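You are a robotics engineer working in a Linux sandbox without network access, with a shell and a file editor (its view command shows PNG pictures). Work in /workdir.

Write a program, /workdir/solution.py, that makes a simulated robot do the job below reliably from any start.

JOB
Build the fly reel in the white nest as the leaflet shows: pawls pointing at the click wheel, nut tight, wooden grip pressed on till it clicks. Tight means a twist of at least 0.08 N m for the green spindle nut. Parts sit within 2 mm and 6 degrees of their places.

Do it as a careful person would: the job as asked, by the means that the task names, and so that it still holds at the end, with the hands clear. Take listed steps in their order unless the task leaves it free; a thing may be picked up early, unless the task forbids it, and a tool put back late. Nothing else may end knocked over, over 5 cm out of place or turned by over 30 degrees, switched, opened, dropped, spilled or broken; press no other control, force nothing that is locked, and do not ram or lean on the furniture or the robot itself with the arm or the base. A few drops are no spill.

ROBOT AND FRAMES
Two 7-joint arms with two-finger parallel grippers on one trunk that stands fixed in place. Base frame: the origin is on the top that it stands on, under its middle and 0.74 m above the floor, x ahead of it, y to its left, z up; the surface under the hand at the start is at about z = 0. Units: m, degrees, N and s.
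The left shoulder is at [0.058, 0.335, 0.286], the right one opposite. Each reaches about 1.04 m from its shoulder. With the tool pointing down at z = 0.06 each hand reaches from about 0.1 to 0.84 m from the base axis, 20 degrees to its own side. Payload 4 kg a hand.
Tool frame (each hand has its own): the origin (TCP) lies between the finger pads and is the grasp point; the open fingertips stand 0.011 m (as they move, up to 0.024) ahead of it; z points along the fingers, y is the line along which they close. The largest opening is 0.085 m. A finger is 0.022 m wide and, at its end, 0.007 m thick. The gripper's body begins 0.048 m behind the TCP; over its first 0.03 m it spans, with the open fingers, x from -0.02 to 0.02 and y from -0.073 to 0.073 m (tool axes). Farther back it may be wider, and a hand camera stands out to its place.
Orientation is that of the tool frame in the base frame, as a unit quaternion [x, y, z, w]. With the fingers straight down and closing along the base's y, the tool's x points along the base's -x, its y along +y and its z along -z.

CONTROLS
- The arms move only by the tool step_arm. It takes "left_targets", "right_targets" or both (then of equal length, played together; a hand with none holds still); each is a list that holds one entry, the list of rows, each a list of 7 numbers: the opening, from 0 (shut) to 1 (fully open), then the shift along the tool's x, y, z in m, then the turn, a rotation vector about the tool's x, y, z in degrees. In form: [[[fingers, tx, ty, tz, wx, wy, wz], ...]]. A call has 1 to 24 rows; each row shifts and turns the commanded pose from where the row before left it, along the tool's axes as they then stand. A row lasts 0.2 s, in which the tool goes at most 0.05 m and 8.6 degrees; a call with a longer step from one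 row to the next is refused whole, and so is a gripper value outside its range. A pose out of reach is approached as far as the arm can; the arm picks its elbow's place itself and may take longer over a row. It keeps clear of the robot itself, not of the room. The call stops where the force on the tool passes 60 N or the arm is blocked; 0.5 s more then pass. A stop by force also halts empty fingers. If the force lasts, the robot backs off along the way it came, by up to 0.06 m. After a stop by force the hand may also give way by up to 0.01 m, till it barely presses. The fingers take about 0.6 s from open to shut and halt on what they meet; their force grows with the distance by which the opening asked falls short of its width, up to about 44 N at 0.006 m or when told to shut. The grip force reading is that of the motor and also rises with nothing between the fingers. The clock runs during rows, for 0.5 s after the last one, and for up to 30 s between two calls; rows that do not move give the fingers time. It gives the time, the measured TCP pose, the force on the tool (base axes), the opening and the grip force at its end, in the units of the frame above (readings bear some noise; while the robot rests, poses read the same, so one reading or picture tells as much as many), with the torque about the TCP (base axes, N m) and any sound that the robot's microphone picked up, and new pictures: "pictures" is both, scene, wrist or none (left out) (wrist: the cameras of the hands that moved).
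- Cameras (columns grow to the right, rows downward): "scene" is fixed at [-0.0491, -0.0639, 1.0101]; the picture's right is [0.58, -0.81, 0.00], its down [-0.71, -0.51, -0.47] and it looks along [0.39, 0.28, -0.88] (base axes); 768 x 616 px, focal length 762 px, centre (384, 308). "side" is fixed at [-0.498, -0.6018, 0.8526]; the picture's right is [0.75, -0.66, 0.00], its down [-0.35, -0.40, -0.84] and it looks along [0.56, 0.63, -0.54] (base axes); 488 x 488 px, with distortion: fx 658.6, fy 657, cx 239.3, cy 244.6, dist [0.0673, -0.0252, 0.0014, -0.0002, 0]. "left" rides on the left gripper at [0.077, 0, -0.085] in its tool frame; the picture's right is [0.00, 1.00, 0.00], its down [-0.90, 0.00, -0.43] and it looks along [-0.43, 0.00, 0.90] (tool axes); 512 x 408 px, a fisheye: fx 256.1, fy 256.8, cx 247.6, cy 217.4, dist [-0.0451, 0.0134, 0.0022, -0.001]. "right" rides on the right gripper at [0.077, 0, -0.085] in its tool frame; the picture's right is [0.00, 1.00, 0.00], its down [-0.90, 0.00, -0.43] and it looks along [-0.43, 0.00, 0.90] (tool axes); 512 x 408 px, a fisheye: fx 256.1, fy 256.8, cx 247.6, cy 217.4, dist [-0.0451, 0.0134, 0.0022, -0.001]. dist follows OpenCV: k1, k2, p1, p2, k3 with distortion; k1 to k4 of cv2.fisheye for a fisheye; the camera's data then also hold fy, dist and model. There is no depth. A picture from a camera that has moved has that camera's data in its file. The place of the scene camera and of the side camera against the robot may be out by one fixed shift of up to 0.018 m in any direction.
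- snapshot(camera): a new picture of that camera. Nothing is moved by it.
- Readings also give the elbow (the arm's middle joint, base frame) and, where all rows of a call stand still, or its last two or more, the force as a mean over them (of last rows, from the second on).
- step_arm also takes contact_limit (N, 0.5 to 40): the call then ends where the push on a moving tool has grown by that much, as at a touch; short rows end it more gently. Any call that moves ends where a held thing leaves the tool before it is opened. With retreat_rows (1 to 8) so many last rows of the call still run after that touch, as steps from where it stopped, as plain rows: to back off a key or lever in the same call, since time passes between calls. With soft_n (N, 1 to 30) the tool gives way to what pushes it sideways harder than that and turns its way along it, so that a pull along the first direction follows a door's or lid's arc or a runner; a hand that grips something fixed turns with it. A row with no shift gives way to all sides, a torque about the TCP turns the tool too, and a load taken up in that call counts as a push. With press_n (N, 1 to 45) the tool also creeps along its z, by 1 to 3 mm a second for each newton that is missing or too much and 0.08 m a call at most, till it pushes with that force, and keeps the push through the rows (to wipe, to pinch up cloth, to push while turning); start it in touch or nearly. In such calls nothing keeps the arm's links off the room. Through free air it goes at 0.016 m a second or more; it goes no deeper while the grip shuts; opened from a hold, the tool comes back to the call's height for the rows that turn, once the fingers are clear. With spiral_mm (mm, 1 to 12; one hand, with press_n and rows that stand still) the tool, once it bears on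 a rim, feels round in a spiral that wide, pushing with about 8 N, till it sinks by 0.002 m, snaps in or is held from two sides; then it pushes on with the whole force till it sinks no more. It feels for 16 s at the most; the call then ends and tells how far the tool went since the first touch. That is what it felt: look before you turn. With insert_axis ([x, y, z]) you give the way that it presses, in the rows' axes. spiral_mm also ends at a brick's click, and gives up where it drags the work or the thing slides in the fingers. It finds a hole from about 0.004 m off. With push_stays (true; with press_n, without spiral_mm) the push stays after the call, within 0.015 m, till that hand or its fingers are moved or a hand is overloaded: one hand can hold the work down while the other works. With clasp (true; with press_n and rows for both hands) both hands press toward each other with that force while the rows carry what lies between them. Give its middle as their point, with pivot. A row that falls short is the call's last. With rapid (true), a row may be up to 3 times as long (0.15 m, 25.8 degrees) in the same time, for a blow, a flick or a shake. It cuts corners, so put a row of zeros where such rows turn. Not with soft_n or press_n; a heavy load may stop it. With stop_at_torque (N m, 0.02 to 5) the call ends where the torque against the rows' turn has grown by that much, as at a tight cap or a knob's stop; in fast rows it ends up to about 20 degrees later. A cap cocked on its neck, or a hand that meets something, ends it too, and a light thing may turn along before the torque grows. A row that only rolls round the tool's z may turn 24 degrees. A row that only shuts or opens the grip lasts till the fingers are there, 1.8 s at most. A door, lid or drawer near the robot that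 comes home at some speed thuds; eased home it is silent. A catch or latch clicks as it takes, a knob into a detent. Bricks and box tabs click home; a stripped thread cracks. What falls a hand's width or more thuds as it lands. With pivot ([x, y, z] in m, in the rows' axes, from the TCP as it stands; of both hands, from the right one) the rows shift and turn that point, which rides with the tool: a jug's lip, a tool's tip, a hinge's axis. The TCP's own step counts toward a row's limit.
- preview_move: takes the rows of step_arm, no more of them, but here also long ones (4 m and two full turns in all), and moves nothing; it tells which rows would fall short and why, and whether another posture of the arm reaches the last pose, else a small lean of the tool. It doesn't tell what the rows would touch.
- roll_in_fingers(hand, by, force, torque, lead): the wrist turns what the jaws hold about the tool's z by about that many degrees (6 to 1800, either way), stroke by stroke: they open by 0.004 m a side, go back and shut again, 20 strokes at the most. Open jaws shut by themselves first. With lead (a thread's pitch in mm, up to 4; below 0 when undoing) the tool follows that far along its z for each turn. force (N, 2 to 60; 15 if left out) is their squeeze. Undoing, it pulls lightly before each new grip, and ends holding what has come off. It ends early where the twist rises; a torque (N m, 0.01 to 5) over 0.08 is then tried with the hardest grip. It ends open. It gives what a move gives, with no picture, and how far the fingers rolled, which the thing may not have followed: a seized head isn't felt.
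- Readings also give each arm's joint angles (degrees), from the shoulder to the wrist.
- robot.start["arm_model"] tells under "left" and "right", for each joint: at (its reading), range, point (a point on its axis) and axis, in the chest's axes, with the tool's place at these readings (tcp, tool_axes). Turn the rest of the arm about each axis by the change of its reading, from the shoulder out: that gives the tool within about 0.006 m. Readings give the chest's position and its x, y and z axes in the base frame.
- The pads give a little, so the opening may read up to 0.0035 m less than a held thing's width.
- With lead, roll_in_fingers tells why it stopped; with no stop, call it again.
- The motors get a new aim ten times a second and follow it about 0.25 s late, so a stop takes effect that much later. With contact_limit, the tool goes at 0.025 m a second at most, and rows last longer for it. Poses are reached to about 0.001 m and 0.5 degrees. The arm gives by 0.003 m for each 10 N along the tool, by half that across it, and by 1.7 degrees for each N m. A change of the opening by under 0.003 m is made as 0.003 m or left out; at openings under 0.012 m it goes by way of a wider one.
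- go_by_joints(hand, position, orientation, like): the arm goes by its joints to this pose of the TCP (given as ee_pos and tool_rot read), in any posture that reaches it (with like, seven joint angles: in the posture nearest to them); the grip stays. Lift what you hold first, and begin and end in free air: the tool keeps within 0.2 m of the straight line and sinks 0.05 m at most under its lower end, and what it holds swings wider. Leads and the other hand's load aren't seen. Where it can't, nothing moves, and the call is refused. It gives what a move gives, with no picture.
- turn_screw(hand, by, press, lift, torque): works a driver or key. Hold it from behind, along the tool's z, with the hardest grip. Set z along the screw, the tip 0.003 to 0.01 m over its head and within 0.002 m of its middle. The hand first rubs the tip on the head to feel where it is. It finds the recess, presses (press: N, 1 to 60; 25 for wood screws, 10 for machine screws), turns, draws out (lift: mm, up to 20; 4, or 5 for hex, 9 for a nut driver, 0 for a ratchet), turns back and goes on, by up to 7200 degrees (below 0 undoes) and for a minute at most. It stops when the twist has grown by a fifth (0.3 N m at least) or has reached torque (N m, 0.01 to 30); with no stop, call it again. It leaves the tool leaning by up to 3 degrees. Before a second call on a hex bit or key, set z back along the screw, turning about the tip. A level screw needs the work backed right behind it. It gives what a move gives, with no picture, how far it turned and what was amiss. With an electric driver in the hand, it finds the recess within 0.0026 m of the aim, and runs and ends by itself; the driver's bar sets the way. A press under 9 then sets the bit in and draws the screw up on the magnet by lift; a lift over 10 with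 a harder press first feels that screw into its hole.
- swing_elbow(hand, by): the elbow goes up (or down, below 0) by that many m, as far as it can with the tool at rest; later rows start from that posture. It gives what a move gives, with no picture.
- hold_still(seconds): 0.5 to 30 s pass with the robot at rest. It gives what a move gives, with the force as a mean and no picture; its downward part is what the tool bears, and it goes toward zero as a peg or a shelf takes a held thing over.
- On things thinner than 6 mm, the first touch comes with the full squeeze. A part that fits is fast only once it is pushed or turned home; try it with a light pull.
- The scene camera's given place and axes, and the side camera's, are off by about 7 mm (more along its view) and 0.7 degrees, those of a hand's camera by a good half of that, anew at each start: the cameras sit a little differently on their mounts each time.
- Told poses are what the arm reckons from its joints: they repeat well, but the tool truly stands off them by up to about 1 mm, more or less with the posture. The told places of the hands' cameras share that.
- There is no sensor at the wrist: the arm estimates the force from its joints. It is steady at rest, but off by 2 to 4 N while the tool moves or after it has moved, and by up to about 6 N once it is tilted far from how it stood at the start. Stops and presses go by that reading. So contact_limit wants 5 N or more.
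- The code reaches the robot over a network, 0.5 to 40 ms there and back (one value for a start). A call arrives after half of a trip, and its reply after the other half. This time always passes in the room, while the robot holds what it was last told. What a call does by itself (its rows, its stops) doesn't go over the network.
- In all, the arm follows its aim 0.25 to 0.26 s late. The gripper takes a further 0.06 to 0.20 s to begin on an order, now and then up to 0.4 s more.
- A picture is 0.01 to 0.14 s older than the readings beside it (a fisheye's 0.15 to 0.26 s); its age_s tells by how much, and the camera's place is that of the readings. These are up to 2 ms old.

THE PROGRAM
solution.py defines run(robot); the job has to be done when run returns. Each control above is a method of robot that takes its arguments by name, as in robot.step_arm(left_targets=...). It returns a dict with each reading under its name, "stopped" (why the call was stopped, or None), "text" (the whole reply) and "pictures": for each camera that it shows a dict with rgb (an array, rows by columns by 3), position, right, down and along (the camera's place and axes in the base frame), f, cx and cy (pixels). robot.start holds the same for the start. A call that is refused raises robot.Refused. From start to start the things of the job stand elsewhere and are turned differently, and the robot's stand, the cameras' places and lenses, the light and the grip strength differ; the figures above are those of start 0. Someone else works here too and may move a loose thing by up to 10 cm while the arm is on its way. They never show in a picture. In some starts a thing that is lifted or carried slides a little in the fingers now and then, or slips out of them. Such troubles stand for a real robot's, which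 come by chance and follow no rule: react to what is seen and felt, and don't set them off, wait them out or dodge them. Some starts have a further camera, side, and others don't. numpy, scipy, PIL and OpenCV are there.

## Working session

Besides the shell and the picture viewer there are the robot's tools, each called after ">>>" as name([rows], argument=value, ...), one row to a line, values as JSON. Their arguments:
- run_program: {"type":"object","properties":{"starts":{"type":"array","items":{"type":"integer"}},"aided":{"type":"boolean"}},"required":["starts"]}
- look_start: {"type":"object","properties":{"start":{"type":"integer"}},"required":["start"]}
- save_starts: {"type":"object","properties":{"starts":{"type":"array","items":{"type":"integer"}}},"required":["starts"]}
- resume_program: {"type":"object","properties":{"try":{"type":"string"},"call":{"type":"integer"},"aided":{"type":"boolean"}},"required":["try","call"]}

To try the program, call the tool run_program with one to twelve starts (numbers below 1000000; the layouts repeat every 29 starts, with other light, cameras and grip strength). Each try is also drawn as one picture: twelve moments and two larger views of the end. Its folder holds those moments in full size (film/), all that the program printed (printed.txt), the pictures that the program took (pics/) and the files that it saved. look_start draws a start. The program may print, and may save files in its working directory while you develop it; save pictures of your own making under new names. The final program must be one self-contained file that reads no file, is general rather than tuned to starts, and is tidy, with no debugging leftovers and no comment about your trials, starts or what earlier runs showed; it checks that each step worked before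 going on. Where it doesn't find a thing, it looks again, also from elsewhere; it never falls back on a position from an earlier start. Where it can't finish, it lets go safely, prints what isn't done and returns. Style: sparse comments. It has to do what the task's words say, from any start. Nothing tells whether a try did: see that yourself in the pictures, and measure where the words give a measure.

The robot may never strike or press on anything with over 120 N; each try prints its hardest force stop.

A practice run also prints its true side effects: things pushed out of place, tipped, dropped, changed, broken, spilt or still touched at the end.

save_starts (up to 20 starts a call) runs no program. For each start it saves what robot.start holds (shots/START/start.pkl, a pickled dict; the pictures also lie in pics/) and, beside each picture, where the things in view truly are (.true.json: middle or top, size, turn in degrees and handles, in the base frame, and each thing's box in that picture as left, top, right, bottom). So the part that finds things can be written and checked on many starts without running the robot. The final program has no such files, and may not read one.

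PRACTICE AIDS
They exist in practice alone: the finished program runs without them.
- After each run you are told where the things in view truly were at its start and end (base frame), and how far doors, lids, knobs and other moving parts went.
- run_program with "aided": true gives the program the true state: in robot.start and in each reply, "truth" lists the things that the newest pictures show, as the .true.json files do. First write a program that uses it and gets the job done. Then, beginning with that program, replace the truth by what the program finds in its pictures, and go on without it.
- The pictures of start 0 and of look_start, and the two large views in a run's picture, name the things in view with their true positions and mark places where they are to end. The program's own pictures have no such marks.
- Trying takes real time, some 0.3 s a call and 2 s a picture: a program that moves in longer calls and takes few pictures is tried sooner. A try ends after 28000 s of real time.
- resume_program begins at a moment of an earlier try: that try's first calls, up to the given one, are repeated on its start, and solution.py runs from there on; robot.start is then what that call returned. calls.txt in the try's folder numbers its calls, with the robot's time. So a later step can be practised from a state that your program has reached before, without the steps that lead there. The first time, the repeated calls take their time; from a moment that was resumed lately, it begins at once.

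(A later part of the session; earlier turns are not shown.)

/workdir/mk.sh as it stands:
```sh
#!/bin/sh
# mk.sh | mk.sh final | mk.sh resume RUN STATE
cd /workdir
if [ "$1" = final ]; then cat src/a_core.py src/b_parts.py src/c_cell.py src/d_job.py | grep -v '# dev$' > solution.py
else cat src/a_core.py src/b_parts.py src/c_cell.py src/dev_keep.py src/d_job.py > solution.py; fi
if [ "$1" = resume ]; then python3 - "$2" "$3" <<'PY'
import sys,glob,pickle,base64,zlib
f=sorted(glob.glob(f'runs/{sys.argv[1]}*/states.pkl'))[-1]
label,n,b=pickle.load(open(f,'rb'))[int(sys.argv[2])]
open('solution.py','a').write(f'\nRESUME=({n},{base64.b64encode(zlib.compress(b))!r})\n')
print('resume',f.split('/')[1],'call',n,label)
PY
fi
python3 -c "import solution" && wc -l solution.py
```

```bash
cd /workdir && cat src/c_cell.py
```

```text
def hand_boxes(opening):
    """Middles and half sizes of boxes round the fingers, their links, the body, the wrist and the camera."""
    w, tip = opening / 2, tip_reach(opening)
    spans = [((-0.02, 0.02), (-0.073, 0.073), (-0.08, -0.048)), ((-0.045, 0.045), (-0.045, 0.045), (-0.3, -0.075)),
             ((0.03, 0.1), (-0.03, 0.03), (-0.12, -0.07))]
    for s, (half, thick, back, front) in itertools.product((1, -1), (
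            (0.011, 0.0075, 0.014, 0), (0.0135, 0.02, 0.04, 0.014), (0.02, 0.04, 0.072, 0.04))):
        spans.append(((-half, half), (s * w, s * (w + thick)), (tip - back, tip - front)))
    return np.mean(spans, axis=2), np.ptp(spans, axis=2) / 2


def hand_gaps(pose, opening, points):
    """For the points near the hand, their distance from each of its boxes; below 0 inside."""
    near = pose.inv() @ points[np.linalg.norm(points - pose @ [0, 0, -0.1], axis=1) < 0.22]
    middles, halves = hand_boxes(opening)
    beyond = np.abs(near[:, None] - middles) - halves
    return np.linalg.norm(np.maximum(beyond, 0), axis=2) + np.minimum(beyond.max(2), 0)


def pinches(pose, opening, width, points):
    """Whether the fingers would meet one of the points while they close to the width."""
    x, y, z = (pose.inv() @ points).T
    swept = (np.abs(y) > width / 2) & (np.abs(y) < opening / 2)
    return bool((swept & (np.abs(x) < 0.011) & (z < tip_reach(opening))).any())


def hidden(pose, p, points):
    """Whether one of the points stands between the camera of a hand at this pose and the place p."""
    sight = pose @ CAMERA - p
    tall = points[points[:, 2] > p[2] + 0.015] - p
    return bool((np.linalg.norm(np.cross(tall, sight), axis=1) < 0.011 * np.linalg.norm(sight)).any())


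def overhead(pose, z):
    """The pose taken up to this height, past the bar on the camera mast's foot."""
    p = at_height(pose.p, z)
    if abs(p[1]) < 0.08:
        p[0] = max(p[0], 0.12)
    return Pose(p, pose.R)


def steep(p, like):
    """A hand pose at p, turned like the other but hardly leaning."""
    az, lean, _ = hand_angles(like)
    return hand_pose(p, az, np.clip(lean, -15, 15))


def surroundings():
    """Points where the leaflets and the neighbouring kits may be, in the nest's axes; denser where it is likelier."""
    slopes = ((165, range(-210, 211, 15), 15), (165, (-280, -245, 245, 280), 35),
              (160, range(-500, -329, 15), 15), (115, range(340, 501, 15), 15))
    leaflets = [block([foot + z / 2], across, [z]) for foot, across, step in slopes for z in range(0, 280, step)]
    kits = [block(range(-240, 160, 15), range(-490, -410, 15), range(40, 201, 20)),
            block(range(-50, 130, 15), range(-400, -329, 14), [15]),
            block(range(-160, 70, 10), range(372, 500, 15), [25]),
            block(range(-300, -180, 15), range(365, 500, 15), [45])]
    return np.vstack(leaflets + kits)


class Cell:
    """Both arms and what is known of the table."""

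    def __init__(self, robot):
        self.robot = robot
        self.arms = [Arm(robot, 'right'), Arm(robot, 'left')]
        self.posts = [arm.shoulder for arm in self.arms] + [np.array([0.015, 0, 0])]
        self.nest = None
        self.parts = []
        self.built = []
        self.fallen = set()
        self.mirages = []
        self.fixed = self.around = None

    def set_nest(self, nest):
        along = range(-69, 70, 6)
        plate = [block(along, [-67, 67], [4]), block([-69, 69], along, [4])]
        pegs = [ring(3, 12, at=peg, n=6) for peg in PEGS / MM]
        columns = [ring(55, *range(20, 360, 20), at=arm.shoulder[:2] / MM, n=20) for arm in self.arms]
        mast = [ring(48, 5, 20, 38, n=40), block(range(-3, 68, 7), range(-28, 29, 7), [82, 100]),
                ring(22, *range(120, 360, 20), n=10)]
        self.nest, self.around = nest, nest @ surroundings()
        self.fixed = np.vstack([nest @ np.vstack(plate + pegs)] + columns + mast)

    def obstacles(self, but=None):
        others = [part for part in self.parts + self.built if part is not but]
        return np.vstack([self.fixed] + [part.pose @ part.kind.bulk for part in others])

    def awkward(self, arm, pose, opening, points):
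        """A cost that grows as the hand at this pose nears things or the end of the wrist's turn."""
        if min(arm.slack(pose), arm.slack(overhead(pose, TRAVEL_Z))) < 0:
            return math.inf
        sure, likely = (hand_gaps(pose, opening, cloud) for cloud in (points, self.around))
        wanted = np.array([0.015] * 3 + [0.005, 0.007, 0.01] * 2)
        tight = (1 - np.vstack([sure, np.maximum(likely, 0)]) / wanted).max(initial=0.0)
        hits = 6 * (sure < MM).any() + 20 * (sure < -2.5 * MM).any() + 2 * math.sqrt((likely < MM).any(1).sum())
        strain = max(0, abs(arm.twist(pose)) - 135) / 15 + max(0, 0.05 - arm.slack(pose)) * 30
        return 5 * tight + hits + strain

    def open_spot(self, arm, p):
        """The nearest place where the hand can turn right round."""
        spots = plan_grid(at_height(p, 0), 0.3, 0.01).reshape(-1, 3)
        reach = np.linalg.norm((spots - arm.shoulder)[:, :2], axis=1)
        good = (reach > 0.27) & (np.hypot(reach, p[2] + WRIST - arm.shoulder[2]) < 0.69) & (spots[:, 0] > 0.15)
        for post in self.posts:
            good &= np.linalg.norm((spots - post)[:, :2], axis=1) > 0.2
        if self.nest and p[2] < 0.3:
            u, v, _ = (self.nest.inv() @ spots).T
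            good &= (u < 0.08) & (np.abs(v) < 0.27)
        cost = np.linalg.norm((spots - p)[:, :2], axis=1) + ~good
        return at_height(spots[cost.argmin()], p[2])

    def route(self, arm, goal, height=TRAVEL_Z, start=None):
        """Up, out into the open, round with the hand nearly upright, and over to the goal."""
        fresh = start is None
        start = start or arm.aim
        top = max(height, goal.p[2])
        way = [overhead(start, max(height, start.p[2]))]
        out = self.open_spot(arm, way[0].p)
        spot = self.open_spot(arm, at_height(out, max(top, out[2])))
        turns = arm.turning(steep(spot, start), steep(goal.p, goal), fresh)
        if len(turns) > 1 or np.trace(start.R.T @ goal.R) < 2.9 or flat(goal.p - start.p) > 0.1:
            entry = self.open_spot(arm, at_height(goal.p, top))
            middle = self.open_spot(arm, (spot + entry) / 2)
            way += [steep(out, start), steep(spot, start), *turns, steep(middle, goal), steep(entry, goal)]
        way += [overhead(goal, top), goal]
        return [b for a, b in zip([start] + way, way)
                if b is goal or np.linalg.norm(a.p - b.p) > 0.002 or np.trace(a.R.T @ b.R) < 2.9999]

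    def stand_by(self, arm, bearing=-50, height=TRAVEL_Z):
        """To a high pose, this far round to the arm's own side, where it can sort out its posture."""
        goal = hand_pose(at_height(arm.shoulder + 0.5 * toward(bearing * arm.sign), 0.35), (bearing + 45) * arm.sign)
        there = arm.move(*self.route(arm, goal, height))
        for back in (0.0, 0.1, 0.2):
            if not there and arm.pose.p[2] < 0.3:
                homeward = at_height(arm.pose.p, max(height, arm.pose.p[2])) + [0.05, back * arm.sign, 0]
                arm.move(steep(self.open_spot(arm, homeward), arm.aim))
                there = arm.move(*self.route(arm, goal, height))
        if (not there or arm.cramped) and arm.pose.p[2] > 0.3:
            arm.unwind(goal)

    def park(self, arm):
        if not arm.parked:
            self.stand_by(arm, 70)
            arm.parked = True

    def use(self, arm):
        for other in self.arms:
            if other is not arm:
                self.park(other)
        if arm.parked or arm.wrist_over or abs(arm.joints[0]) > 130:
            self.stand_by(arm)
        if arm.nest:
            # The two arms reckon the nest's place a little differently.
            for part in self.built:
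                part.pose = arm.nest @ self.nest.inv() @ part.pose
            self.nest = arm.nest

    def travel(self, arm, goal, height=TRAVEL_Z):
        """Goes to the goal, from a fresh posture if need be, and looks."""
        if not arm.move(*self.route(arm, goal, height), look=True):
            self.stand_by(arm, height=height)
            if not arm.move(*self.route(arm, goal, height), look=True):
                raise Again('the hand did not get there')
        return arm.view()

    def look_from(self, arm, goal):
        if arm.slack(goal) < 0:
            return None
        way = self.route(arm, goal)
        return arm.look(*way) if arm.can_follow(way) else None

    def seek_nest(self):
        for arm, y in itertools.product(self.arms, (0.12, -0.05, 0.25)):
            self.use(arm)
            view = self.look_from(arm, hand_pose([0.33, y, 0.3], 180))
            self.nest = view and find_nest(view)
            if self.nest:
                return
        raise Trouble('the white nest was not found')

    def calibrate(self, arm):
        self.use(arm)
        spot = self.open_spot(arm, at_height(self.nest.p, 0.1))
        ahead = heading(spot - arm.shoulder)
        views = []
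        for extra in (0.0, 0.05):
            for twist, y, lean in ((140, 0, 0), (70, 0.06, 0), (0, 0, 0), (0, -0.06, 0), (-70, 0, -20), (-140, 0, 0)):
                p = self.open_spot(arm, spot + [0, y, abs(y) + extra])
                view = self.look_from(arm, hand_pose(p, ahead - arm.sign * twist, lean))
                views += [view] if view else []
            fits = [fit_mount(views, placed(self.nest.p, self.nest.yaw + k)) for k in (0, 90)]
            fits = [fit for fit in fits if fit]
            if fits and min(fit[2] for fit in fits) < 0.7:
                break
        else:
            raise Trouble(f'the {arm.side} camera could not be set on the nest')
        arm.fix, nest, _ = min(fits, key=lambda fit: fit[2])
        for view in views:
            view.pose = nudged(view.told, arm.fix)
        arm.nest = max((placed(nest.p, wrap(nest.yaw + k)) for k in (0, 180)), key=lambda n: peg_shade(views, n))
        face = arm.nest @ plan_grid(UP * PLATE_TOP, 0.04, 0.004)
        white = np.median([np.median(view.sample(face), axis=(0, 1)) for view in views], axis=0)
        arm.gains = np.array([200.0, 200.0, 190.0]) / white
        self.set_nest(arm.nest)
        print(arm.side, 'fix', arm.fix[:3] * 1000, np.degrees(arm.fix[3:]), 'nest', arm.nest.p, arm.nest.yaw, min(f[2] for f in fits), len(views))  # dev

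    def look_over(self, arm, p, height=0.22, lean=0.0, azimuths=(180, 140, 220, 90, 270)):
        self.use(arm)
        arm.opening = 0.085
        for az in azimuths:
            goal = hand_pose(at_height(p, height), az, lean)
            view = abs(arm.twist(goal)) < 160 and self.look_from(arm, goal)
            if view:
                return view
        return None

    def overviews(self, arm, **options):
        for v, u in ((-0.2, 0.07), (-0.2, -0.1), (0.0, -0.1), (0.0, 0.07), (0.2, 0.07), (0.2, -0.1)):
            p = self.nest @ [u, v, 0]
            if (p[1] > 0.24) == (arm.side == 'left'):
                p[0] = max(p[0], 0.3 if arm.side == 'left' else 0.25)
                view = self.look_over(arm, p, lean=0 if u > 0 else -20, **options)
                if view:
                    yield view

    def level(self, p):
        """The height of what a part would lie on at this place."""
        for part in self.built[::-1]:
            if part.kind in (FRAME, SPOOL) and flat(p - part.pose.p) < part.kind.radius:
                return part.pose.p[2] + (FLOOR if part.kind is FRAME else SPOOL.top)
        u, v, _ = self.nest.inv() @ p
        return PLATE_TOP if abs(u) < 0.069 and abs(v) < 0.067 else 0.0

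    def perched(self, part):
        return part.pose.p[2] > self.level(part.pose.p) + 2 * MM

    def may_lie_at(self, p):
        u, v, _ = self.nest.inv() @ p
        return (u < 0.165 and abs(v) < 0.39 and abs(self.level(p) - p[2]) < 2 * MM
                and min(flat(p - post) for post in self.posts) > 0.04)

    def outlying(self, part):
        return abs((self.nest.inv() @ part.pose.p)[1]) > 0.315

    def mistaken(self, part):
        return sum(old.kind.name == part.kind.name and flat(old.pose.p - part.pose.p) < 0.02 for old in self.mirages)

    def doubt(self, part):
        odd = self.outlying(part) + self.mistaken(part) + (part.kind is LYING_BEARING)
        return 0.3 * odd + 0.1 * (part.kind in FALLEN) - part.score

    def is_free(self, part, others):
        """Whether the sighting is not just a screw, one of the others or a fitted part that looks like it."""
        screws = [Part(SCREW, placed(p)) for p in self.nest @ SCREWS if part.kind not in (FRAME, SPOOL)]
        alike = [other for other in self.built + screws if other.kind.name == part.kind.name
                 or not {other.kind.name, part.kind.name} & {PAWL.name, SPRING.name}]
        return not any(overlap(other, part) for other in others + alike
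                       if other.kind not in (FRAME, SPOOL) or part.pose.p[2] < other.pose.p[2] + 2 * MM)

    def sightings(self, kind, view, centre, half):
        kind = AS_LAID_OUT[kind.name]
        fallen = [other for other in FALLEN if other.name == kind.name and kind.name in self.fallen]
        spots = []
        for posture in [kind] + fallen:
            spots += spot(posture, view, at_height(centre, 0), half)
            for z in {PLATE_TOP, self.level(self.nest.p)} if kind.name in self.fallen else []:
                spots += [p for p in spot(posture, view, at_height(self.nest.p, z), 0.08) if flat(p - centre) < half]
        found = [replace(identify(kind, view, p, fallen), view=view,
                         slant=(view.pose.p - p) / (view.pose.p[2] - p[2] - kind.top))
                 for p in spots if self.may_lie_at(p)]
        return [part for part in found if part.kind is not RUSTY and part.score > part.kind.least
                and not (part.kind in fallen and self.outlying(part))]

    def take_stock(self, views, needed):
        """Picks the best sighting for each part that is needed, the large and the brightly coloured ones first."""
        self.parts = []
        for kind in sorted(dict.fromkeys(needed), key=lambda kind: (kind in (GRIP, BEARING), -kind.radius)):
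            found = [part for view in views for part in self.sightings(kind, view, view.pose.p, 0.26)]
            chosen = []
            for part in sorted(found, key=self.doubt):
                if len(chosen) < needed.count(kind) and self.is_free(part, self.parts + chosen):
                    chosen.append(replace(part, pose=perch(part, views)) if part.pose.p[2] else part)
            self.parts += chosen
        print('stock', len(self.parts), '/', len(needed), [(part.kind.name[:4], *np.round(part.pose.p * 1000).astype(int).tolist(), round(part.score, 2)) for part in self.parts])  # dev

    def survey(self, needed):
        """Looks the table over for the needed parts, from other places too until the first of them is seen."""
        views = []
        rounds = {0.22: (180, 140, 220, 90, 270), 0.15: (120, 240, 60, 300), 0.17: (0, 300, 60, 240)}
        for height, azimuths in rounds.items():
            for arm in sorted(self.arms, key=lambda arm: arm.parked):
                if not arm.nest:
                    self.calibrate(arm)
                views += self.overviews(arm, height=height, azimuths=azimuths)
            self.take_stock(views, needed)
            for view in views[-6:] if self.built or self.fallen else []: keep(view, 'survey', FRAME, self.nest)  # dev
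            doubts = [self.doubt(part) for part in self.parts if part.kind.name == needed[0].name]
            if len(doubts) == needed.count(needed[0]) and max(doubts) < -0.3:
                return
            self.fallen.add(needed[0].name)
        if not doubts:
            raise Trouble(f'no {needed[0].name} is to be seen')

    def find_again(self, part, view, shaded=False):
        """Updates the part's pose from a picture, also if it has been moved; tells whether it was seen."""
        there = Part(part.kind, *fit(part.kind, [view], part.pose, 0.004, 180 if part.kind is PAWL else 12))
        sure = there.score > part.kind.least + 0.1
        found = [there] if there.score > part.kind.least * (0.5 if shaded else 0.8) else []
        fallen = part.kind.name in self.fallen and not self.perched(part)
        if fallen or not sure or part.kind in (FRAME, SPOOL, LYING_GRIP) and not self.perched(part):
            others = [other for other in self.parts if other is not part]
            sighted = [seen for seen in self.sightings(part.kind, view, part.pose.p, 0.014 if sure else 0.14)
                       if self.is_free(seen, others)]
            found = sighted if fallen and sighted else found + sighted
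        if found:
            best = max(found, key=lambda seen: seen.score - 2 * flat(seen.pose.p - part.pose.p))
            unlike = part.kind.name == PAWL.name or best.kind is not part.kind and part.kind.name != NUT.name
            if unlike and part.view and flat(best.pose.p - part.pose.p) < 0.008:
                # From one side, two postures may look alike; the picture before has a say too.
                same = Part(part.kind, *fit(part.kind, [view], part.pose, 0.003, 12))
                best = max(best, same, key=lambda way: way.score - way.kind.handicap
                           + 0.8 * fit(way.kind, [part.view], way.pose, 0.003, 12)[1])
            print('  seen', (best.pose.p - part.pose.p)[:2] * 1000, round(wrap(best.pose.yaw - part.pose.yaw), 1), round(best.score, 2))  # dev
            if best.kind in ALIKE_BOTH_WAYS and abs(wrap(best.pose.yaw - part.pose.yaw)) > 90:
                best.pose = best.pose @ HALF_TURN
            if best.kind is SPOOL:
                best.pose = pin_side(view, best.pose)
            if best.kind is PAWL:
                best.pose = unturned(best.pose, part.pose) if shaded else polish(PAWL, view, best.pose)
            part.kind, part.pose, part.view = best.kind, best.pose, view
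        return bool(found)
```

>>> resume_program(try="096_start157", call=365, aided=true)

```text
start 157: the program ran to its end; ended at 1100 s after 132 calls; force stops 0; side effects: none; picture: runs/097_start157/film.png
truly, at the start (base frame, m): fly reel frame middle [0.342, 0.3, 0.031], turned -106.0 degrees; bronze click wheel middle [0.094, 0.013, 0.004], turned 15.0 degrees; red pawl middle [0.248, -0.139, 0.004], turned 141.0 degrees; pawl spring middle [0.156, 0.035, 0.004], turned 139.0 degrees; small spool bearing middle [0.24, 0.347, 0.004], turned 164.0 degrees; red pawl middle [0.083, -0.13, 0.004], turned -137.0 degrees; pawl spring middle [0.273, -0.016, 0.004], turned -180.0 degrees; small spool bearing middle [0.135, 0.12, 0.004], turned -109.0 degrees; brass bearing spacer middle [0.463, 0.137, 0.007], turned -150.0 degrees; fly reel spool middle [0.411, -0.087, 0.02], turned -172.0 degrees; green spindle nut middle [0.181, 0.09, 0.007], turned 26.0 degrees; wooden grip middle [0.237, 0.005, 0.007], turned 46.0 degrees; fly reel leaflet middle [0.585, 0.112, 0.133], turned -91.0 degrees; knurled rotor nut middle [0.359, -0.227, 0.007], turned -91.0 degrees; winged drag nut middle [0.408, -0.277, 0.01], turned -91.0 degrees; rusty bearing middle [0.289, -0.226, 0.006], turned -91.0 degrees
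truly, at the end (base frame, m): fly reel frame middle [0.331, 0.119, 0.037], turned -90.0 degrees; bronze click wheel middle [0.323, 0.119, 0.015], turned 58.0 degrees; red pawl middle [0.323, 0.14, 0.014], turned 91.0 degrees; pawl spring middle [0.327, 0.15, 0.014], turned 90.0 degrees; small spool bearing middle [0.323, 0.119, 0.045], turned 151.0 degrees; red pawl middle [0.323, 0.098, 0.014], turned -88.0 degrees; pawl spring middle [0.319, 0.088, 0.014], turned -90.0 degrees; small spool bearing middle [0.323, 0.119, 0.023], turned -125.0 degrees; brass bearing spacer middle [0.323, 0.119, 0.034], turned -136.0 degrees; fly reel spool middle [0.323, 0.119, 0.041], turned -91.0 degrees; green spindle nut middle [0.323, 0.119, 0.066], turned 60.0 degrees; wooden grip middle [0.323, 0.081, 0.062], turned 58.0 degrees; gear brush middle [0.104, 0.814, 0.045], turned -91.0 degrees; green cleaner flask middle [0.104, 0.87, 0.04], turned -91.0 degrees; care kit case middle [0.286, 0.635, 0.012], turned -91.0 degrees; care kit leaflet middle [0.545, 0.676, 0.133], turned -91.0 degrees
The test drop spool 5 [([0.322, 0.124, 0.063], 15)]
The spool slipped out over its pin.
The test drop nut 4 [([0.324, 0.12, 0.072], 0)]
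The test drop grip 7 [([0.323, 0.081, 0.063], 0)]
The grip slipped out over its pin.
The fly reel is built.
The verdict: 11 seen; frame z 0.037 tilt 0 odd: []
```

```bash
cd /workdir && grep -v 'preview' runs/097_start157/log.txt | cut -c1-170 | head -70
```

```text
== state 0 spool call 365
  base [ 0.62 -0.4 ] -0.4 0.42
  pawl [2.4, 1.5, 2.1]
  pawl [2.2, 3.5, 1.9]
plan spool left [-6. -0. -0.] [73. -0. -0.] [ 0.    0.   50.88] 23 0.2 [  9.  31. -40. 123.  34.  37. -73.]
  seen [ 0.2  -0.63] -0.4 0.92
  seen [-0.29 -0.12] -0.2 0.8
  down [ 0.05 -0.   -0.58] False [2.6 0.4 3.1]
  closed 0.0238 0.69 [ 0.3   0.13 -0.21] -0.3
  carried 0.0238 0.62 [-0.15  0.08 -0.  ] 0.1
The test drop spool 5 [([0.322, 0.124, 0.063], 15)]
The spool slipped out over its pin.
    push 0.5 44.2 [-0.09 -0.14] [ 0.4 -0.6] 14.0 
    push 0.7 40.2 [-0.89  0.66] [0.5 0.9] 14.0 
    push 1.1 36.1 [-0.89  0.56] [1.  0.7] 14.0 
    push 2.0 32.0 [-0.09  0.16] [1.7 0.7] 14.0 
    push 2.4 28.1 [-0.59  0.36] [1.7 1. ] 14.0 
    push 2.4 24.1 [-0.29  0.36] [1.5 0.3] 14.0 
    push 8.6 23.2 [-0.49 -0.14] [ 0.6 -0.7] 14.0 
    push 16.0 22.4 [-0.99 -1.14] [-1.7 -1.4] 14.4 
    push 25.2 21.7 [-1.89 -3.14] [-3.8 -4.2] 14.8 
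    push 31.0 20.7 [-3.09 -4.64] [-5.2 -7.2] 14.8 
    push 40.1 20.5 [-3.09 -4.84] [-6.6 -7.1] 15.1 
    push 49.5 19.3 [-6.09 -3.84] [-11.6  -5.4] 17.6 
   SHORT [324.89 118.74 100.5 ] [74. -0. -0.] [322.8 115.6 102.4] [73.  1.  0.] [ 0.  -1.8  4.7] [21.1, 25.2, -22.5, 122.4, 15.1, 35.2, -127.6] {'stopped': 'stopped in ro
  cocked [-8.06  4.78 34.79] 0.8631892578747581
  touched [ 0.36 -0.89  0.98] False [-0.3 -1.7 11.8]
    push 0.1 44.1 [-0.91  0.49] [ 0.1 -0.5] 14.0 
    push 0.1 40.2 [-0.41  0.19] [ 0.8 -0.5] 14.0 
    push 0.8 36.1 [-0.61  0.19] [ 0.7 -0.4] 14.0 
    push 1.5 32.4 [-0.91  0.79] [ 0.7 -0.7] 14.0 
    push 0.7 28.5 [-0.51  0.69] [-0.5 -0.9] 14.0 
    push 1.0 24.3 [-0.61  0.69] [-0.4 -0.6] 14.0 
    push 0.1 20.3 [-0.41  0.69] [ 0.  -1.5] 14.0 
    push -0.1 16.3 [-0.11  0.79] [ 0.  -2.4] 14.0 
    push -1.1 12.5 [0.09 0.49] [ 0.7 -3. ] 14.0 
    push -1.0 8.3 [-0.21  0.89] [ 1.  -2.9] 14.0 
    push -1.2 4.8 [-0.01  0.59] [ 1.  -2.2] 14.0 
    push -0.5 0.6 [0.19 0.59] [ 1.3 -2. ] 14.0 
    push 9.4 0.4 [0.49 0.39] [-0.5 -0.8] 14.0 
    push 18.9 0.4 [0.49 0.39] [-0.3 -0.8] 14.0 
  placed [-0.66 -0.14] 0.5 0.82
== state 1 nut call 429
plan nut left [45. -0. -0.] [74. -0. -0.] [ 0.   -0.   26.96] 22 0.5 [  20.   23.  -23.  121.   13.   38. -125.]
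  seen [ 0.18 -1.09] 0.0 0.54
  seen [-0.07  0.17] 0.0 0.45
  down [ 0.59  0.39 -0.46] False [0.4 0.2 2.9]
  closed 0.0216 0.31 [-0.63 -0.73  0.38] 0.0
  carried 0.0216 0.41 [ 0.15 -0.09 -0.  ] 0.0
  base [ 0.  -0.3] 0.0 0.58
The test drop nut 4 [([0.324, 0.12, 0.072], 0)]
  settled [-0.28  0.46 16.22]
  placed [ 0.19 -0.2 ] -1.6 0.47
  snapped by [-0.36  0.5  16.22]
  rolled {'fingers rolled': 600.0, 'strokes': 4} [ 0.  -0.2 -1. ] [187.   0.   0.] 0.032 [ -3.  40. -61. 123.  51.  47.  82.]
  rolled {'fingers rolled': 600.0, 'strokes': 5} [-0.1 -1.1 -1.4] [127.  -0.  -0.] 0.032 [ -5.  45. -67. 123.  56.  52. 137.]
  rolled {'fingers rolled': 600.0, 'strokes': 5} [ 0.   0.4 -1.7] [247.  -0.  -1.] 0.032 [ 13.  30. -34. 122.  29.  36.  46.]
  rolled {'stopped': 'the twist at the wrist rose to the torque asked for', 'fingers rolled': 343.0, 'strokes': 5} [-0.8 -0.7 -1.1] [246.   0.  -0.] 0.032 [ 14.  30. -34.
  base [ 0.59 -0.5 ] 0.35 0.75
  placed [ 0.46 -0.33] 2.2 0.46
== state 2 grip call 458
plan grip left [ 46. -55.  -0.] [30. 31. -0.] [21.01 -0.   24.19] 15 1.9 [  9.  25. -39. 121.  24.  42.  51.]
  seen [ 0.39 -0.49] -1.1 0.45
  seen [-0.19  0.28] 0.0 0.32
  down [ 0.14  0.37 -0.39] False [ 1.7 -1.6  0.9]
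  closed 0.0151 0.3 [0.48 0.16 0.05] 0.9
  carried 0.0151 0.39 [ 0.23 -0.08 -0.  ] -0.7
  lowered [-0.    0.36  2.38] True [ 0.1 -1.   2.1] 
  seen [0.88 0.19] 0.0 0.43
The grip once more: it had to be stood up first.
```

```bash
cd /workdir && cat src/a_core.py
```

```text
"""Builds the fly reel in the white nest, in the leaflet's order."""
import itertools
import math
from dataclasses import dataclass, field, replace

import cv2
import numpy as np
from scipy.optimize import least_squares
from scipy.spatial import cKDTree
from scipy.spatial.transform import Rotation

MM = 0.001
UP = np.array([0.0, 0.0, 1.0])

# Nest axes: x towards the frame's foot, y to the left. Sizes in m.
SCREWS = np.array([[60, 58, 6.4], [60, -58, 6.4], [-60, -58, 6.4], [-60, 58, 6.4]]) * MM
PEGS = np.array([[51.6, 10.6], [51.6, -10.6], [-16.6, 52.8], [-16.6, -52.8], [-57, 0]]) * MM
PLATE_TOP = 6 * MM
SEAT = np.array([-2.4 * MM, 0, PLATE_TOP])
TRAVEL_Z = 0.105
WRIST = 0.31  # behind the TCP
CAMERA = np.array([0.077, 0, -0.085])  # in the hand's axes
STIFFNESS = 2000.0  # of the arm along the tool, in N/m
SAG = 0.11 * MM  # how far the hand gives outwards for each N that it pushes down


class Trouble(Exception):
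    """A step that cannot be finished."""


    """A part is not where or as it should be; the step starts over."""


def wrap(deg):
    return (deg + 180.0) % 360.0 - 180.0


def heading(v):
    return math.degrees(math.atan2(v[1], v[0]))


def toward(deg):
    return np.array([math.cos(math.radians(deg)), math.sin(math.radians(deg)), 0.0])


def rot_z(deg):
    c, s, _ = toward(deg)
    return np.array([[c, -s, 0], [s, c, 0], [0, 0, 1.0]])


def rot_y(deg):
    c, s, _ = toward(deg)
    return np.array([[c, 0, s], [0, 1.0, 0], [-s, 0, c]])


def flat(v):
    return float(np.hypot(v[0], v[1]))


def at_height(p, z):
    return np.array([p[0], p[1], z])


@dataclass
class Pose:
    p: np.ndarray
    R: np.ndarray

    def __matmul__(self, other):
        if isinstance(other, Pose):
            return Pose(self.p + self.R @ other.p, self.R @ other.R)
        return np.asarray(other, float) @ self.R.T + self.p

    def inv(self):
        return Pose(-self.R.T @ self.p, self.R.T)

    def shifted(self, d):
        return Pose(self.p + d, self.R)

    @property
    def yaw(self):
        return heading(self.R[:, 0])


def placed(p, yaw=0.0):
    return Pose(np.array(p, float), rot_z(yaw))


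def raised(pose, by):
    return pose.shifted(UP * by)


def hand_pose(p, az, lean=0.0, roll=0.0):
    """Fingers down, the camera on the side az; a lean above 0 lowers the camera."""
    turn = rot_z(az - 90) @ rot_y(roll) @ rot_z(90) @ rot_y(lean)
    return Pose(np.array(p, float), turn @ np.diag([1.0, -1.0, -1.0]))


def hand_angles(pose):
    x, y, z = -pose.R[2]
    return np.r_[heading(pose.R[:, 1]) + 90.0, np.degrees([math.atan2(x, z), math.asin(y)])]


def nudged(pose, six):
    return pose @ Pose(np.asarray(six[:3]), Rotation.from_rotvec(six[3:]).as_matrix())


def tip_reach(width):
    """How far the fingertips stand ahead of the TCP."""
    return float(np.interp(width, [0, 0.017, 0.03, 0.051, 0.085], [0.0242, 0.0242, 0.0235, 0.0209, 0.0113]))


class View:
    """A picture of a hand's fisheye camera."""

    def __init__(self, picture, fix, gains):
        axes = np.array([picture['right'], picture['down'], picture['along']], float).T
        self.told = Pose(np.array(picture['position'], float), Rotation.from_matrix(axes).as_matrix())
        self.pose = nudged(self.told, fix)
        self.rgb = picture['rgb'].astype(np.float32) * np.float32(gains)
        self.f = np.array([picture['f'], picture.get('fy', picture['f'])])
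        self.c = np.array([picture['cx'], picture['cy']])
        self.k = np.r_[np.asarray(picture['dist'], float)[3::-1], 1.0]

    def project(self, points, pose=None):
        pose = pose or self.pose
        q = (np.asarray(points, float) - pose.p) @ pose.R
        r = np.hypot(q[..., 0], q[..., 1]) + 1e-12
        t = np.arctan2(r, q[..., 2])
        return q[..., :2] * (t * np.polyval(self.k, t * t) / r)[..., None] * self.f + self.c

    def sees(self, points, edge=6):
        uv = self.project(points)
        h, w = self.rgb.shape[:2]
        inside = (uv[..., 0] > edge) & (uv[..., 0] < w - edge) & (uv[..., 1] > edge) & (uv[..., 1] < h - edge)
        return inside & (np.linalg.norm((uv - self.c) / self.f, axis=-1) < 0.97)

    def sample(self, points, image=None):
        uv = self.project(points).astype(np.float32)
        image = self.rgb if image is None else image
        grid = uv.reshape(-1, uv.shape[-2], 2)
        out = cv2.remap(image, grid[..., 0], grid[..., 1], cv2.INTER_LINEAR, borderMode=cv2.BORDER_REPLICATE)
        return out.reshape(uv.shape[:-1] + image.shape[2:])


def plan_grid(centre, half, step):
    g = np.arange(-round(half / step), round(half / step) + 1) * step
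    x, y = np.meshgrid(g, g)
    return np.stack([x, y, np.zeros_like(x)], -1) + centre


def disc(radius):
    return cv2.getStructuringElement(cv2.MORPH_ELLIPSE, (2 * radius + 1, 2 * radius + 1))


class Arm:
    def __init__(self, robot, side):
        self.robot, self.side = robot, side
        self.sign = 1.0 if side == 'left' else -1.0
        self.shoulder = np.array(robot.start['chest position']) + robot.start['arm_model'][side]['point'][1]
        self.fix = np.zeros(6)
        self.gains = np.ones(3)
        self.mounts = []
        self.opening = 0.085
        self.parked = False
        self.nest = None
        self.heard = ''
        self.read(robot.start)
        self.aim, self.steady = self.pose, 0

    def read(self, reply):
        self.reply = reply
        self.pose = Pose(np.array(reply[self.side + '_ee_pos']),
                         Rotation.from_quat(reply[self.side + '_tool_rot']).as_matrix())
        self.width = reply[self.side + '_grip_width']
        self.force = np.array(reply[self.side + '_wrist_force'])
        self.joints = reply[self.side + '_joint angles']
        self.heard += str(reply.get('heard') or '')

    def slack(self, pose):
        """How far the wrist is from the nearest and the farthest that the elbow allows."""
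        stretch = np.linalg.norm(pose @ [0, 0, -WRIST] - self.shoulder)
        return min(stretch - 0.243, 0.722 - stretch)

    def twist(self, pose):
        """The camera's side against the arm's direction; the wrist cannot go round through 180."""
        return wrap(hand_angles(pose)[0] - heading(pose.p - self.shoulder))

    def rows(self, poses, step=0.045, turn=8.0, start=None):
        rows, last = [], start or self.aim
        for goal in poses:
            p, angles = last.p, hand_angles(last)
            change = wrap(hand_angles(goal) - angles)
            sweep = np.linalg.norm(change) * (1 + (abs(angles[2]) + abs(change[2])) / 100)
            n = max(1, math.ceil(max(np.linalg.norm(goal.p - p) / step, sweep / turn)))
            for k in np.arange(1, n + 1) / n:
                pose = hand_pose(p + k * (goal.p - p), *(angles + k * change))
                d = last.inv() @ pose
                rows.append([min(1.0, self.opening / 0.085), *d.p, *Rotation.from_matrix(d.R).as_rotvec(degrees=True)])
                last = pose
        return [[float(v) for v in row] for row in rows]

    def can_follow(self, poses):
        rows = self.rows(poses, step=0.15, turn=45.0)
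        if len(rows) > 24:
            rows = self.rows(poses, step=0.5, turn=90.0)
        text = self.robot.preview_move(**{self.side + '_targets': [rows]})['text']
        if 'short' in text: print('   preview', len(rows), text[:260])  # dev
        return 'short' not in text

    def move(self, *poses, step=0.045, rest=0, look=False, loaded=False, **options):
        """Goes through the poses; tells whether the hand got there."""
        rows = self.rows(poses, step) + [[min(1.0, self.opening / 0.085)] + [0.0] * 6] * max(rest, 2 * look)
        goal = poses[-1] if poses else self.aim
        self.parked = False
        for i in range(0, len(rows), 24):
            if look and i + 24 >= len(rows):
                options['pictures'] = 'wrist'
            self.read(self.robot.step_arm(**{self.side + '_targets': [rows[i:i + 24]]}, **options))
            short = self.reply['stopped'] or 'out of reach' in self.reply['text']
            if short:
                break
        miss = goal.inv() @ self.pose
        there = not short and np.linalg.norm(miss.p) < 0.007 and np.trace(miss.R) > 2.997
        if short and 'contact_limit' in options:
            self.aim, self.steady = Pose(at_height(goal.p, self.pose.p[2]), goal.R), min(self.steady, 2)
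        elif not short and (loaded or 'contact_limit' in options):
            self.aim = goal
        elif there:
            # The commanded pose is only reckoned; the readings pull that reckoning into line.
            self.steady += 1
            share = max(1 / (self.steady + 1), 0.15) * (np.linalg.norm(self.force) < 4 or self.steady < 3)
            self.aim = nudged(goal, share * np.r_[miss.p, Rotation.from_matrix(miss.R).as_rotvec()])
        else:
            print('   SHORT', goal.p * 1000, np.round(hand_angles(goal)), self.pose.p * 1000, np.round(hand_angles(self.pose)), self.force, self.joints, extras(self.reply))  # dev
            self.follow()
        return there

    def follow(self, reply=None):
        """Takes the measured pose as the commanded one, after a move that the robot led itself."""
        self.read(reply or self.reply)
        self.aim, self.steady = self.pose, 0

    @property
    def wrist_over(self):
        return self.joints[5] < 0 or abs(self.joints[4]) > 120

    @property
    def cramped(self):
        return self.wrist_over or self.joints[1] < 5 or abs(self.joints[2]) > 70

    def unwind(self, pose):
        """Goes by the joints to a pose in free air, with the elbow upright."""
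        outward = heading(pose.p - self.shoulder)
        upright = [-self.sign * outward, 20, 0, 85, 0, 75, -self.sign * self.twist(pose)]
        stages = [(pose, upright)]
        if self.wrist_over:
            # The wrist comes back over only while the hand is nearly in line with the forearm.
            level = Pose(pose.p, rot_z(outward) @ rot_y(-45) @ rot_z(-outward) @ pose.R)
            stages[:0] = [(level, list(self.joints)), (level, upright)]
        for goal, like in stages:
            try:
                self.follow(self.robot.go_by_joints(hand=self.side, position=goal.p.tolist(), like=like,
                                                    orientation=Rotation.from_matrix(goal.R).as_quat().tolist()))
            except self.robot.Refused:
                print(f'The {self.side} arm keeps its posture.')
            print('   unwound', self.joints)  # dev

    def feel_round(self):
        """Lets the held part search for its hole with a light push."""
        self.follow(self.robot.step_arm(**{self.side + '_targets': [[[0.0] * 7] * 3]}, press_n=8, spiral_mm=3))
        print('   spiral', extras(self.reply), self.force)  # dev
        for _ in range(3):
            if self.force[2] > 3:
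                self.move(raised(self.aim, self.force[2] / STIFFNESS), rest=1)
                self.follow()

    def view(self):
        picture = (self.reply.get('pictures') or {}).get(self.side)
        if picture is None or self.reply['stopped']:
            self.move(rest=1)
            picture = self.robot.snapshot(camera=self.side)['pictures'][self.side]
        view = View(picture, self.fix, self.gains)
        view.truth = self.reply.get('truth')  # dev
        mount = view.told.inv() @ self.pose
        self.mounts.append(np.r_[mount.p, Rotation.from_matrix(mount.R).as_rotvec()])
        view.hand = nudged(view.told, np.median(self.mounts, axis=0))
        return view

    def look(self, *poses, **options):
        self.move(*poses, look=True, **options)
        return self.view()

    def jaws(self, opening, look=False):
        self.opening = opening
        self.move(rest=6, look=look)

    def spread(self, gap):
        """Sets the fingertips for pushing."""
        self.jaws(gap)
        # Asked a little wider, the jaws stay put and do not readjust as a load splays them.
        self.opening = self.width + 0.0014 if gap else 0.0

    def ease(self):
        """Takes back the part of the last push that the hand could not follow."""
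        if self.pose.p[2] > self.aim.p[2] + MM:
            self.move(Pose(at_height(self.aim.p, self.pose.p[2]), self.aim.R))

    def press(self, top, enough):
        """Pushes the fingertips down in steps towards the height top; gives how far above it they last bore."""
        start, idle, gap, seat = self.aim, self.force[2], self.width, top + tip_reach(self.width)
        inward = toward(heading(self.shoulder - start.p))
        push, gain, missing = 0.0, math.inf, self.pose.p[2] - seat
        while push < 50 and missing > -0.004 and self.aim.p[2] > seat - 0.04 and not enough(missing, gain, push):
            step = min(0.004, (54 - push) / STIFFNESS)
            lean = SAG * (push + 0.5 * step * STIFFNESS) * inward
            self.move(Pose(at_height(start.p + lean, self.aim.p[2] - step), start.R), rest=1, loaded=True)
            print('    push', round(self.force[2] - idle, 1), round((self.pose.p[2] - seat) * 1000, 1), (self.pose.p - start.p)[:2] * 1000, self.force[:2], round(self.width * 1000, 1), self.heard)  # dev
            if self.reply['stopped'] or self.width > gap + 0.0035:
                break
            push, gain, missing = self.force[2] - idle, seat + missing - self.pose.p[2], self.pose.p[2] - seat
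        self.move(Pose(at_height(start.p, self.pose.p[2]), start.R), step=0.008, loaded=True)
        return missing

    def turning(self, start, goal, fresh):
        """Poses that turn the hand on the spot to the goal's orientation, the way the wrist can go."""
        now = self.twist(start)
        if fresh:
            guess = -self.sign * self.joints[6] / 0.8
            now = guess + wrap(now - guess)
        (az0, lean0, _), (_, lean1, _) = hand_angles(start), hand_angles(goal)
        drift = wrap(heading(goal.p - self.shoulder) - heading(start.p - self.shoulder))
        swing = self.twist(goal) + drift - now
        if abs(now + wrap(swing) - drift) < 190:
            swing = min(swing, wrap(swing), key=abs)
        n = max(1, math.ceil(abs(swing) / 90))
        return [hand_pose(start.p, az0 + swing * k / n, lean0 + (lean1 - lean0) * k / n) for k in range(1, n + 1)]


def screw_spots(view, points):
    """Where the picture shows the nest's dark screw heads near these points."""
    grey = view.rgb.mean(2)
    dark = (grey < 0.55 * cv2.morphologyEx(grey, cv2.MORPH_CLOSE, disc(11))).astype(np.uint8)
    _, labels, stats, centres = cv2.connectedComponentsWithStats(dark)
    rows, columns = np.indices(grey.shape)
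    found = {}
    for j, point in enumerate(points):
        scale = view.f[0] / np.linalg.norm(point - view.pose.p)
        if not view.sees(point, 12):
            continue
        off = np.linalg.norm(centres - view.project(point), axis=1)
        area = stats[:, 4] / (math.pi * (0.004 * scale) ** 2)
        off[(area < 0.3) | (area > 1.7)] = 1e9
        if off.min() > 0.02 * scale:
            continue
        core = (labels == off.argmin()).astype(np.uint8)
        patch = cv2.dilate(core, disc(2))
        around = grey[cv2.dilate(patch, disc(1)) > patch]
        if around.min() > 0.65 * np.median(around):
            light, low = 0.9 * np.median(around), 1.2 * np.percentile(grey[core > 0], 30)
            weight = np.clip((light - grey) / (light - low), 0, 1) * patch
            found[j] = np.array([(weight * columns).sum(), (weight * rows).sum()]) / weight.sum()
    return found


def find_nest(view):
    grid = plan_grid(at_height(view.pose.p, SCREWS[0, 2]), 0.42, 0.0015)
    grey = view.sample(grid).mean(2) * view.sees(grid)
    light = cv2.morphologyEx(grey, cv2.MORPH_CLOSE, disc(6))
    dark = (grey < 0.62 * light) & (light > 0.7 * np.percentile(grey, 95))
    _, _, stats, centres = cv2.connectedComponentsWithStats(dark.astype(np.uint8))
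    spots = [grid[0, 0] + np.r_[c * 0.0015, 0] for c, s in zip(centres, stats) if 8 < s[4] < 70 and max(s[2:4]) < 14]
    if len(spots) < 3:
        return None
    spots = np.array(spots)
    inner = plan_grid(UP * PLATE_TOP, 0.045, 0.005)
    best = (0, None)
    for a, b in itertools.permutations(spots, 2):
        if abs(flat(a - b) - 0.118) > 0.009:
            continue
        yaw = heading(a - b) - 90
        nest = placed(at_height((a + b) / 2 - 0.06 * toward(yaw), 0), yaw)
        hits = (np.linalg.norm((nest @ SCREWS)[:, None] - spots, axis=2).min(1) < 0.008).sum()
        face = view.sample(nest @ inner).mean(2)
        if hits < 3 or np.percentile(face, 20) < 0.8 * np.median(face):
            continue
        score = hits + np.median(face) / 100
        if score > best[0]:
            best = (score, nest)
    return best[1]


def peg_shade(views, nest):
    """How much darker the plate is where this pose of the nest has its pegs."""
    feet = np.c_[PEGS, np.full(len(PEGS), PLATE_TOP + 2 * MM)][:, None] + plan_grid(0, 0.002, 0.001).reshape(-1, 3)
    shade = []
    for view in views:
        grey = view.rgb.mean(2)
        ratio = grey / (cv2.morphologyEx(grey, cv2.MORPH_CLOSE, disc(14)) + 1)
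        shade.append(1 - view.sample(nest @ feet, ratio).mean(1))
    return np.median(shade, axis=0).mean()


def fit_mount(views, nest):
    """The camera's true seat on the hand and the nest's pose, from the screws in several pictures."""
    def misses(x, seen):
        screws = placed(at_height(x[6:8], 0), x[8]) @ SCREWS
        out = [v.project(screws[j], nudged(v.told, x[:6])) - uv for v, spots in seen for j, uv in spots.items()]
        return np.r_[np.ravel(out), x[:3] * 40, x[3:6] * 20]

    x = np.r_[np.zeros(6), nest.p[:2], nest.yaw]
    for _ in range(2):
        for view in views:
            view.pose = nudged(view.told, x[:6])
        seen = [(v, screw_spots(v, placed(at_height(x[6:8], 0), x[8]) @ SCREWS)) for v in views]
        if sum(len(spots) >= 3 for _, spots in seen) < 3:
            return None
        fit = least_squares(misses, x, args=(seen,), loss='soft_l1', f_scale=0.5, x_scale=[MM] * 8 + [0.1])
        x = fit.x
    return x[:6], placed(at_height(x[6:8], 0), x[8]), float(np.percentile(np.abs(fit.fun), 80))
```

```bash
cd /workdir && ./mk.sh resume 096_start163 4; echo "ORDER[4:]=[]" >> solution.py; grep '== state' runs/096_start163/log.txt | head -8;  grep '== state' runs/096_start162/log.txt | head -8
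```

```text
resume 096_start163 call 146 pawl
1895 solution.py
== state 0 frame call 6
== state 1 click wheel call 66
== state 2 pawl call 101
== state 3 pawl call 117
== state 4 pawl call 146
== state 5 pawl call 150
== state 6 pawl call 154
== state 7 pawl call 158
== state 0 frame call 5
== state 1 click wheel call 61
== state 2 pawl call 95
== state 3 pawl call 111
== state 4 pawl call 126
== state 5 pawl call 149
== state 6 pawl call 154
== state 7 pawl call 157
```

>>> resume_program(try="096_start163", call=146, aided=true)

```text
start 163: the program ran to its end; ended at 445 s after 52 calls; force stops 0; side effects: none; picture: runs/098_start163/film.png
truly, at the start (base frame, m): fly reel frame middle [0.239, 0.301, 0.031], turned -166.0 degrees; bronze click wheel middle [0.243, 0.063, 0.004], turned -96.0 degrees; red pawl middle [0.115, -0.005, 0.004], turned -174.0 degrees; pawl spring middle [0.099, -0.192, 0.004], turned 123.0 degrees; small spool bearing middle [0.212, 0.392, 0.004], turned -120.0 degrees; red pawl middle [0.111, -0.066, 0.004], turned 20.0 degrees; pawl spring middle [0.187, 0.143, 0.004], turned -92.0 degrees; small spool bearing middle [0.455, -0.035, 0.004], turned -6.0 degrees; brass bearing spacer middle [0.212, 0.205, 0.007], turned 32.0 degrees; fly reel spool middle [0.362, -0.055, 0.02], turned -160.0 degrees; green spindle nut middle [0.095, 0.158, 0.007], turned 75.0 degrees; wooden grip middle [0.27, -0.108, 0.007], turned 89.0 degrees; fly reel leaflet middle [0.616, 0.119, 0.133], turned -86.0 degrees; knurled rotor nut middle [0.409, -0.242, 0.007], turned -86.0 degrees; rusty bearing middle [0.339, -0.248, 0.006], turned -86.0 degrees; winged drag nut middle [0.463, -0.288, 0.01], turned -86.0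 degrees
truly, at the end (base frame, m): fly reel frame middle [0.351, 0.099, 0.037], turned -86.0 degrees; bronze click wheel middle [0.343, 0.099, 0.016], turned -95.0 degrees; red pawl middle [0.341, 0.12, 0.014], turned 95.0 degrees; pawl spring middle [0.099, -0.192, 0.004], turned 123.0 degrees; small spool bearing middle [0.212, 0.392, 0.004], turned -120.0 degrees; red pawl middle [0.344, 0.078, 0.014], turned -87.0 degrees; pawl spring middle [0.187, 0.143, 0.004], turned -92.0 degrees; small spool bearing middle [0.455, -0.035, 0.004], turned -6.0 degrees; brass bearing spacer middle [0.212, 0.205, 0.007], turned 32.0 degrees; fly reel spool middle [0.336, -0.118, 0.02], turned -160.0 degrees; green spindle nut middle [0.095, 0.158, 0.007], turned 75.0 degrees; wooden grip middle [0.27, -0.108, 0.007], turned 89.0 degrees; orange wax stick middle [0.13, 0.797, 0.028], turned -86.0 degrees; gear brush middle [0.062, 0.772, 0.045], turned -86.0 degrees; green cleaner flask middle [0.058, 0.827, 0.04], turned -86.0 degrees; yellow grease jar middle [0.066, 0.713, 0.021], turned -86.0 degrees
The pawl once more: it had to be moved first.
The pawl once more: it lay elsewhere.
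The fly reel is built.
The verdict: 11 seen; frame z 0.037 tilt 0 odd: [('pawl spring', np.float64(354.8), 29.0, 0), ('small spool bearing', np.float64(322.0), 0, 0), ('pawl spring', np.float64(158.7), 6.0, 0), ('small spool bearing', np.float64(175.2), 0, 0), ('brass bearing spacer', np.float64(171.0), 0, 0), ('fly reel spool', np.float64(217.6), 74.0, 0), ('green spindle nut', np.float64(261.8), 0, 0), ('wooden grip', np.float64(192.4), 0, 86)]
```

```bash
cd /workdir && ./mk.sh resume 096_start162 5; echo "ORDER[4:]=[]" >> solution.py
```

```text
resume 096_start162 call 149 pawl
1895 solution.py
```

>>> resume_program(try="096_start162", call=149, aided=true)

```text
start 162: the program ran to its end; ended at 382 s after 23 calls; force stops 0; side effects: none; picture: runs/099_start162/film.png
truly, at the start (base frame, m): fly reel frame middle [0.431, 0.276, 0.031], turned -97.0 degrees; bronze click wheel middle [0.121, 0.049, 0.004], turned 153.0 degrees; red pawl middle [0.147, -0.068, 0.004], turned -81.0 degrees; pawl spring middle [0.506, 0.169, 0.004], turned 40.0 degrees; small spool bearing middle [0.143, -0.009, 0.004], turned 116.0 degrees; red pawl middle [0.162, -0.133, 0.004], turned -127.0 degrees; pawl spring middle [0.227, -0.019, 0.004], turned -150.0 degrees; small spool bearing middle [0.351, 0.164, 0.004], turned 81.0 degrees; brass bearing spacer middle [0.252, 0.102, 0.007], turned 111.0 degrees; fly reel spool middle [0.345, -0.172, 0.02], turned 144.0 degrees; green spindle nut middle [0.133, 0.175, 0.007], turned 30.0 degrees; wooden grip middle [0.212, 0.056, 0.007], turned -150.0 degrees; fly reel leaflet middle [0.625, 0.006, 0.133], turned -96.0 degrees; care kit case middle [0.366, 0.554, 0.012], turned -96.0 degrees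; care kit leaflet middle [0.628, 0.569, 0.133], turned -96.0 degrees; knurled rotor nut middle [0.354, -0.311, 0.007], turned -96.0 degrees
truly, at the end (base frame, m): fly reel frame middle [0.36, 0.035, 0.037], turned -95.0 degrees; bronze click wheel middle [0.352, 0.036, 0.016], turned -156.0 degrees; red pawl middle [0.35, 0.015, 0.014], turned -95.0 degrees; pawl spring middle [0.506, 0.169, 0.004], turned 40.0 degrees; small spool bearing middle [0.143, -0.009, 0.004], turned 116.0 degrees; red pawl middle [0.354, 0.057, 0.014], turned 84.0 degrees; pawl spring middle [0.227, -0.019, 0.004], turned -150.0 degrees; small spool bearing middle [0.351, 0.164, 0.004], turned 81.0 degrees; brass bearing spacer middle [0.252, 0.102, 0.007], turned 111.0 degrees; fly reel spool middle [0.345, -0.172, 0.02], turned 144.0 degrees; green spindle nut middle [0.133, 0.175, 0.007], turned 30.0 degrees; wooden grip middle [0.212, 0.056, 0.007], turned -150.0 degrees; gear brush middle [0.202, 0.75, 0.045], turned -96.0 degrees; green cleaner flask middle [0.208, 0.806, 0.04], turned -96.0 degrees; pink swab carton middle [0.187, 0.617, 0.031], turned -96.0 degrees; surf reel spool middle [0.31, -0.608, 0.025], turned -96.0 degrees
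The fly reel is built.
The verdict: 11 seen; frame z 0.037 tilt 0 odd: [('pawl spring', np.float64(179.7), 45.0, 0), ('small spool bearing', np.float64(214.6), 0, 0), ('red pawl', np.float64(0.2), 1.0, 180), ('pawl spring', np.float64(121.1), 55.0, 0), ('small spool bearing', np.float64(129.7), 0, 0), ('brass bearing spacer', np.float64(123.0), 0, 0), ('fly reel spool', np.float64(208.9), 121.0, 0), ('green spindle nut', np.float64(266.2), 0, 0), ('wooden grip', np.float64(158.2), 0, 86)]
```

```bash
cd /workdir && cp -r src src_v12 && ./mk.sh final && cp solution.py final_v2.py && awk 'length>120' solution.py | wc -l; grep -n 'keep(\|extras\|truth\|dump_job\|open(' solution.py; python3 -m pyflakes solution.py 2>&1 | head
```

```text
1778 solution.py
0
python3.13: No module named pyflakes
```

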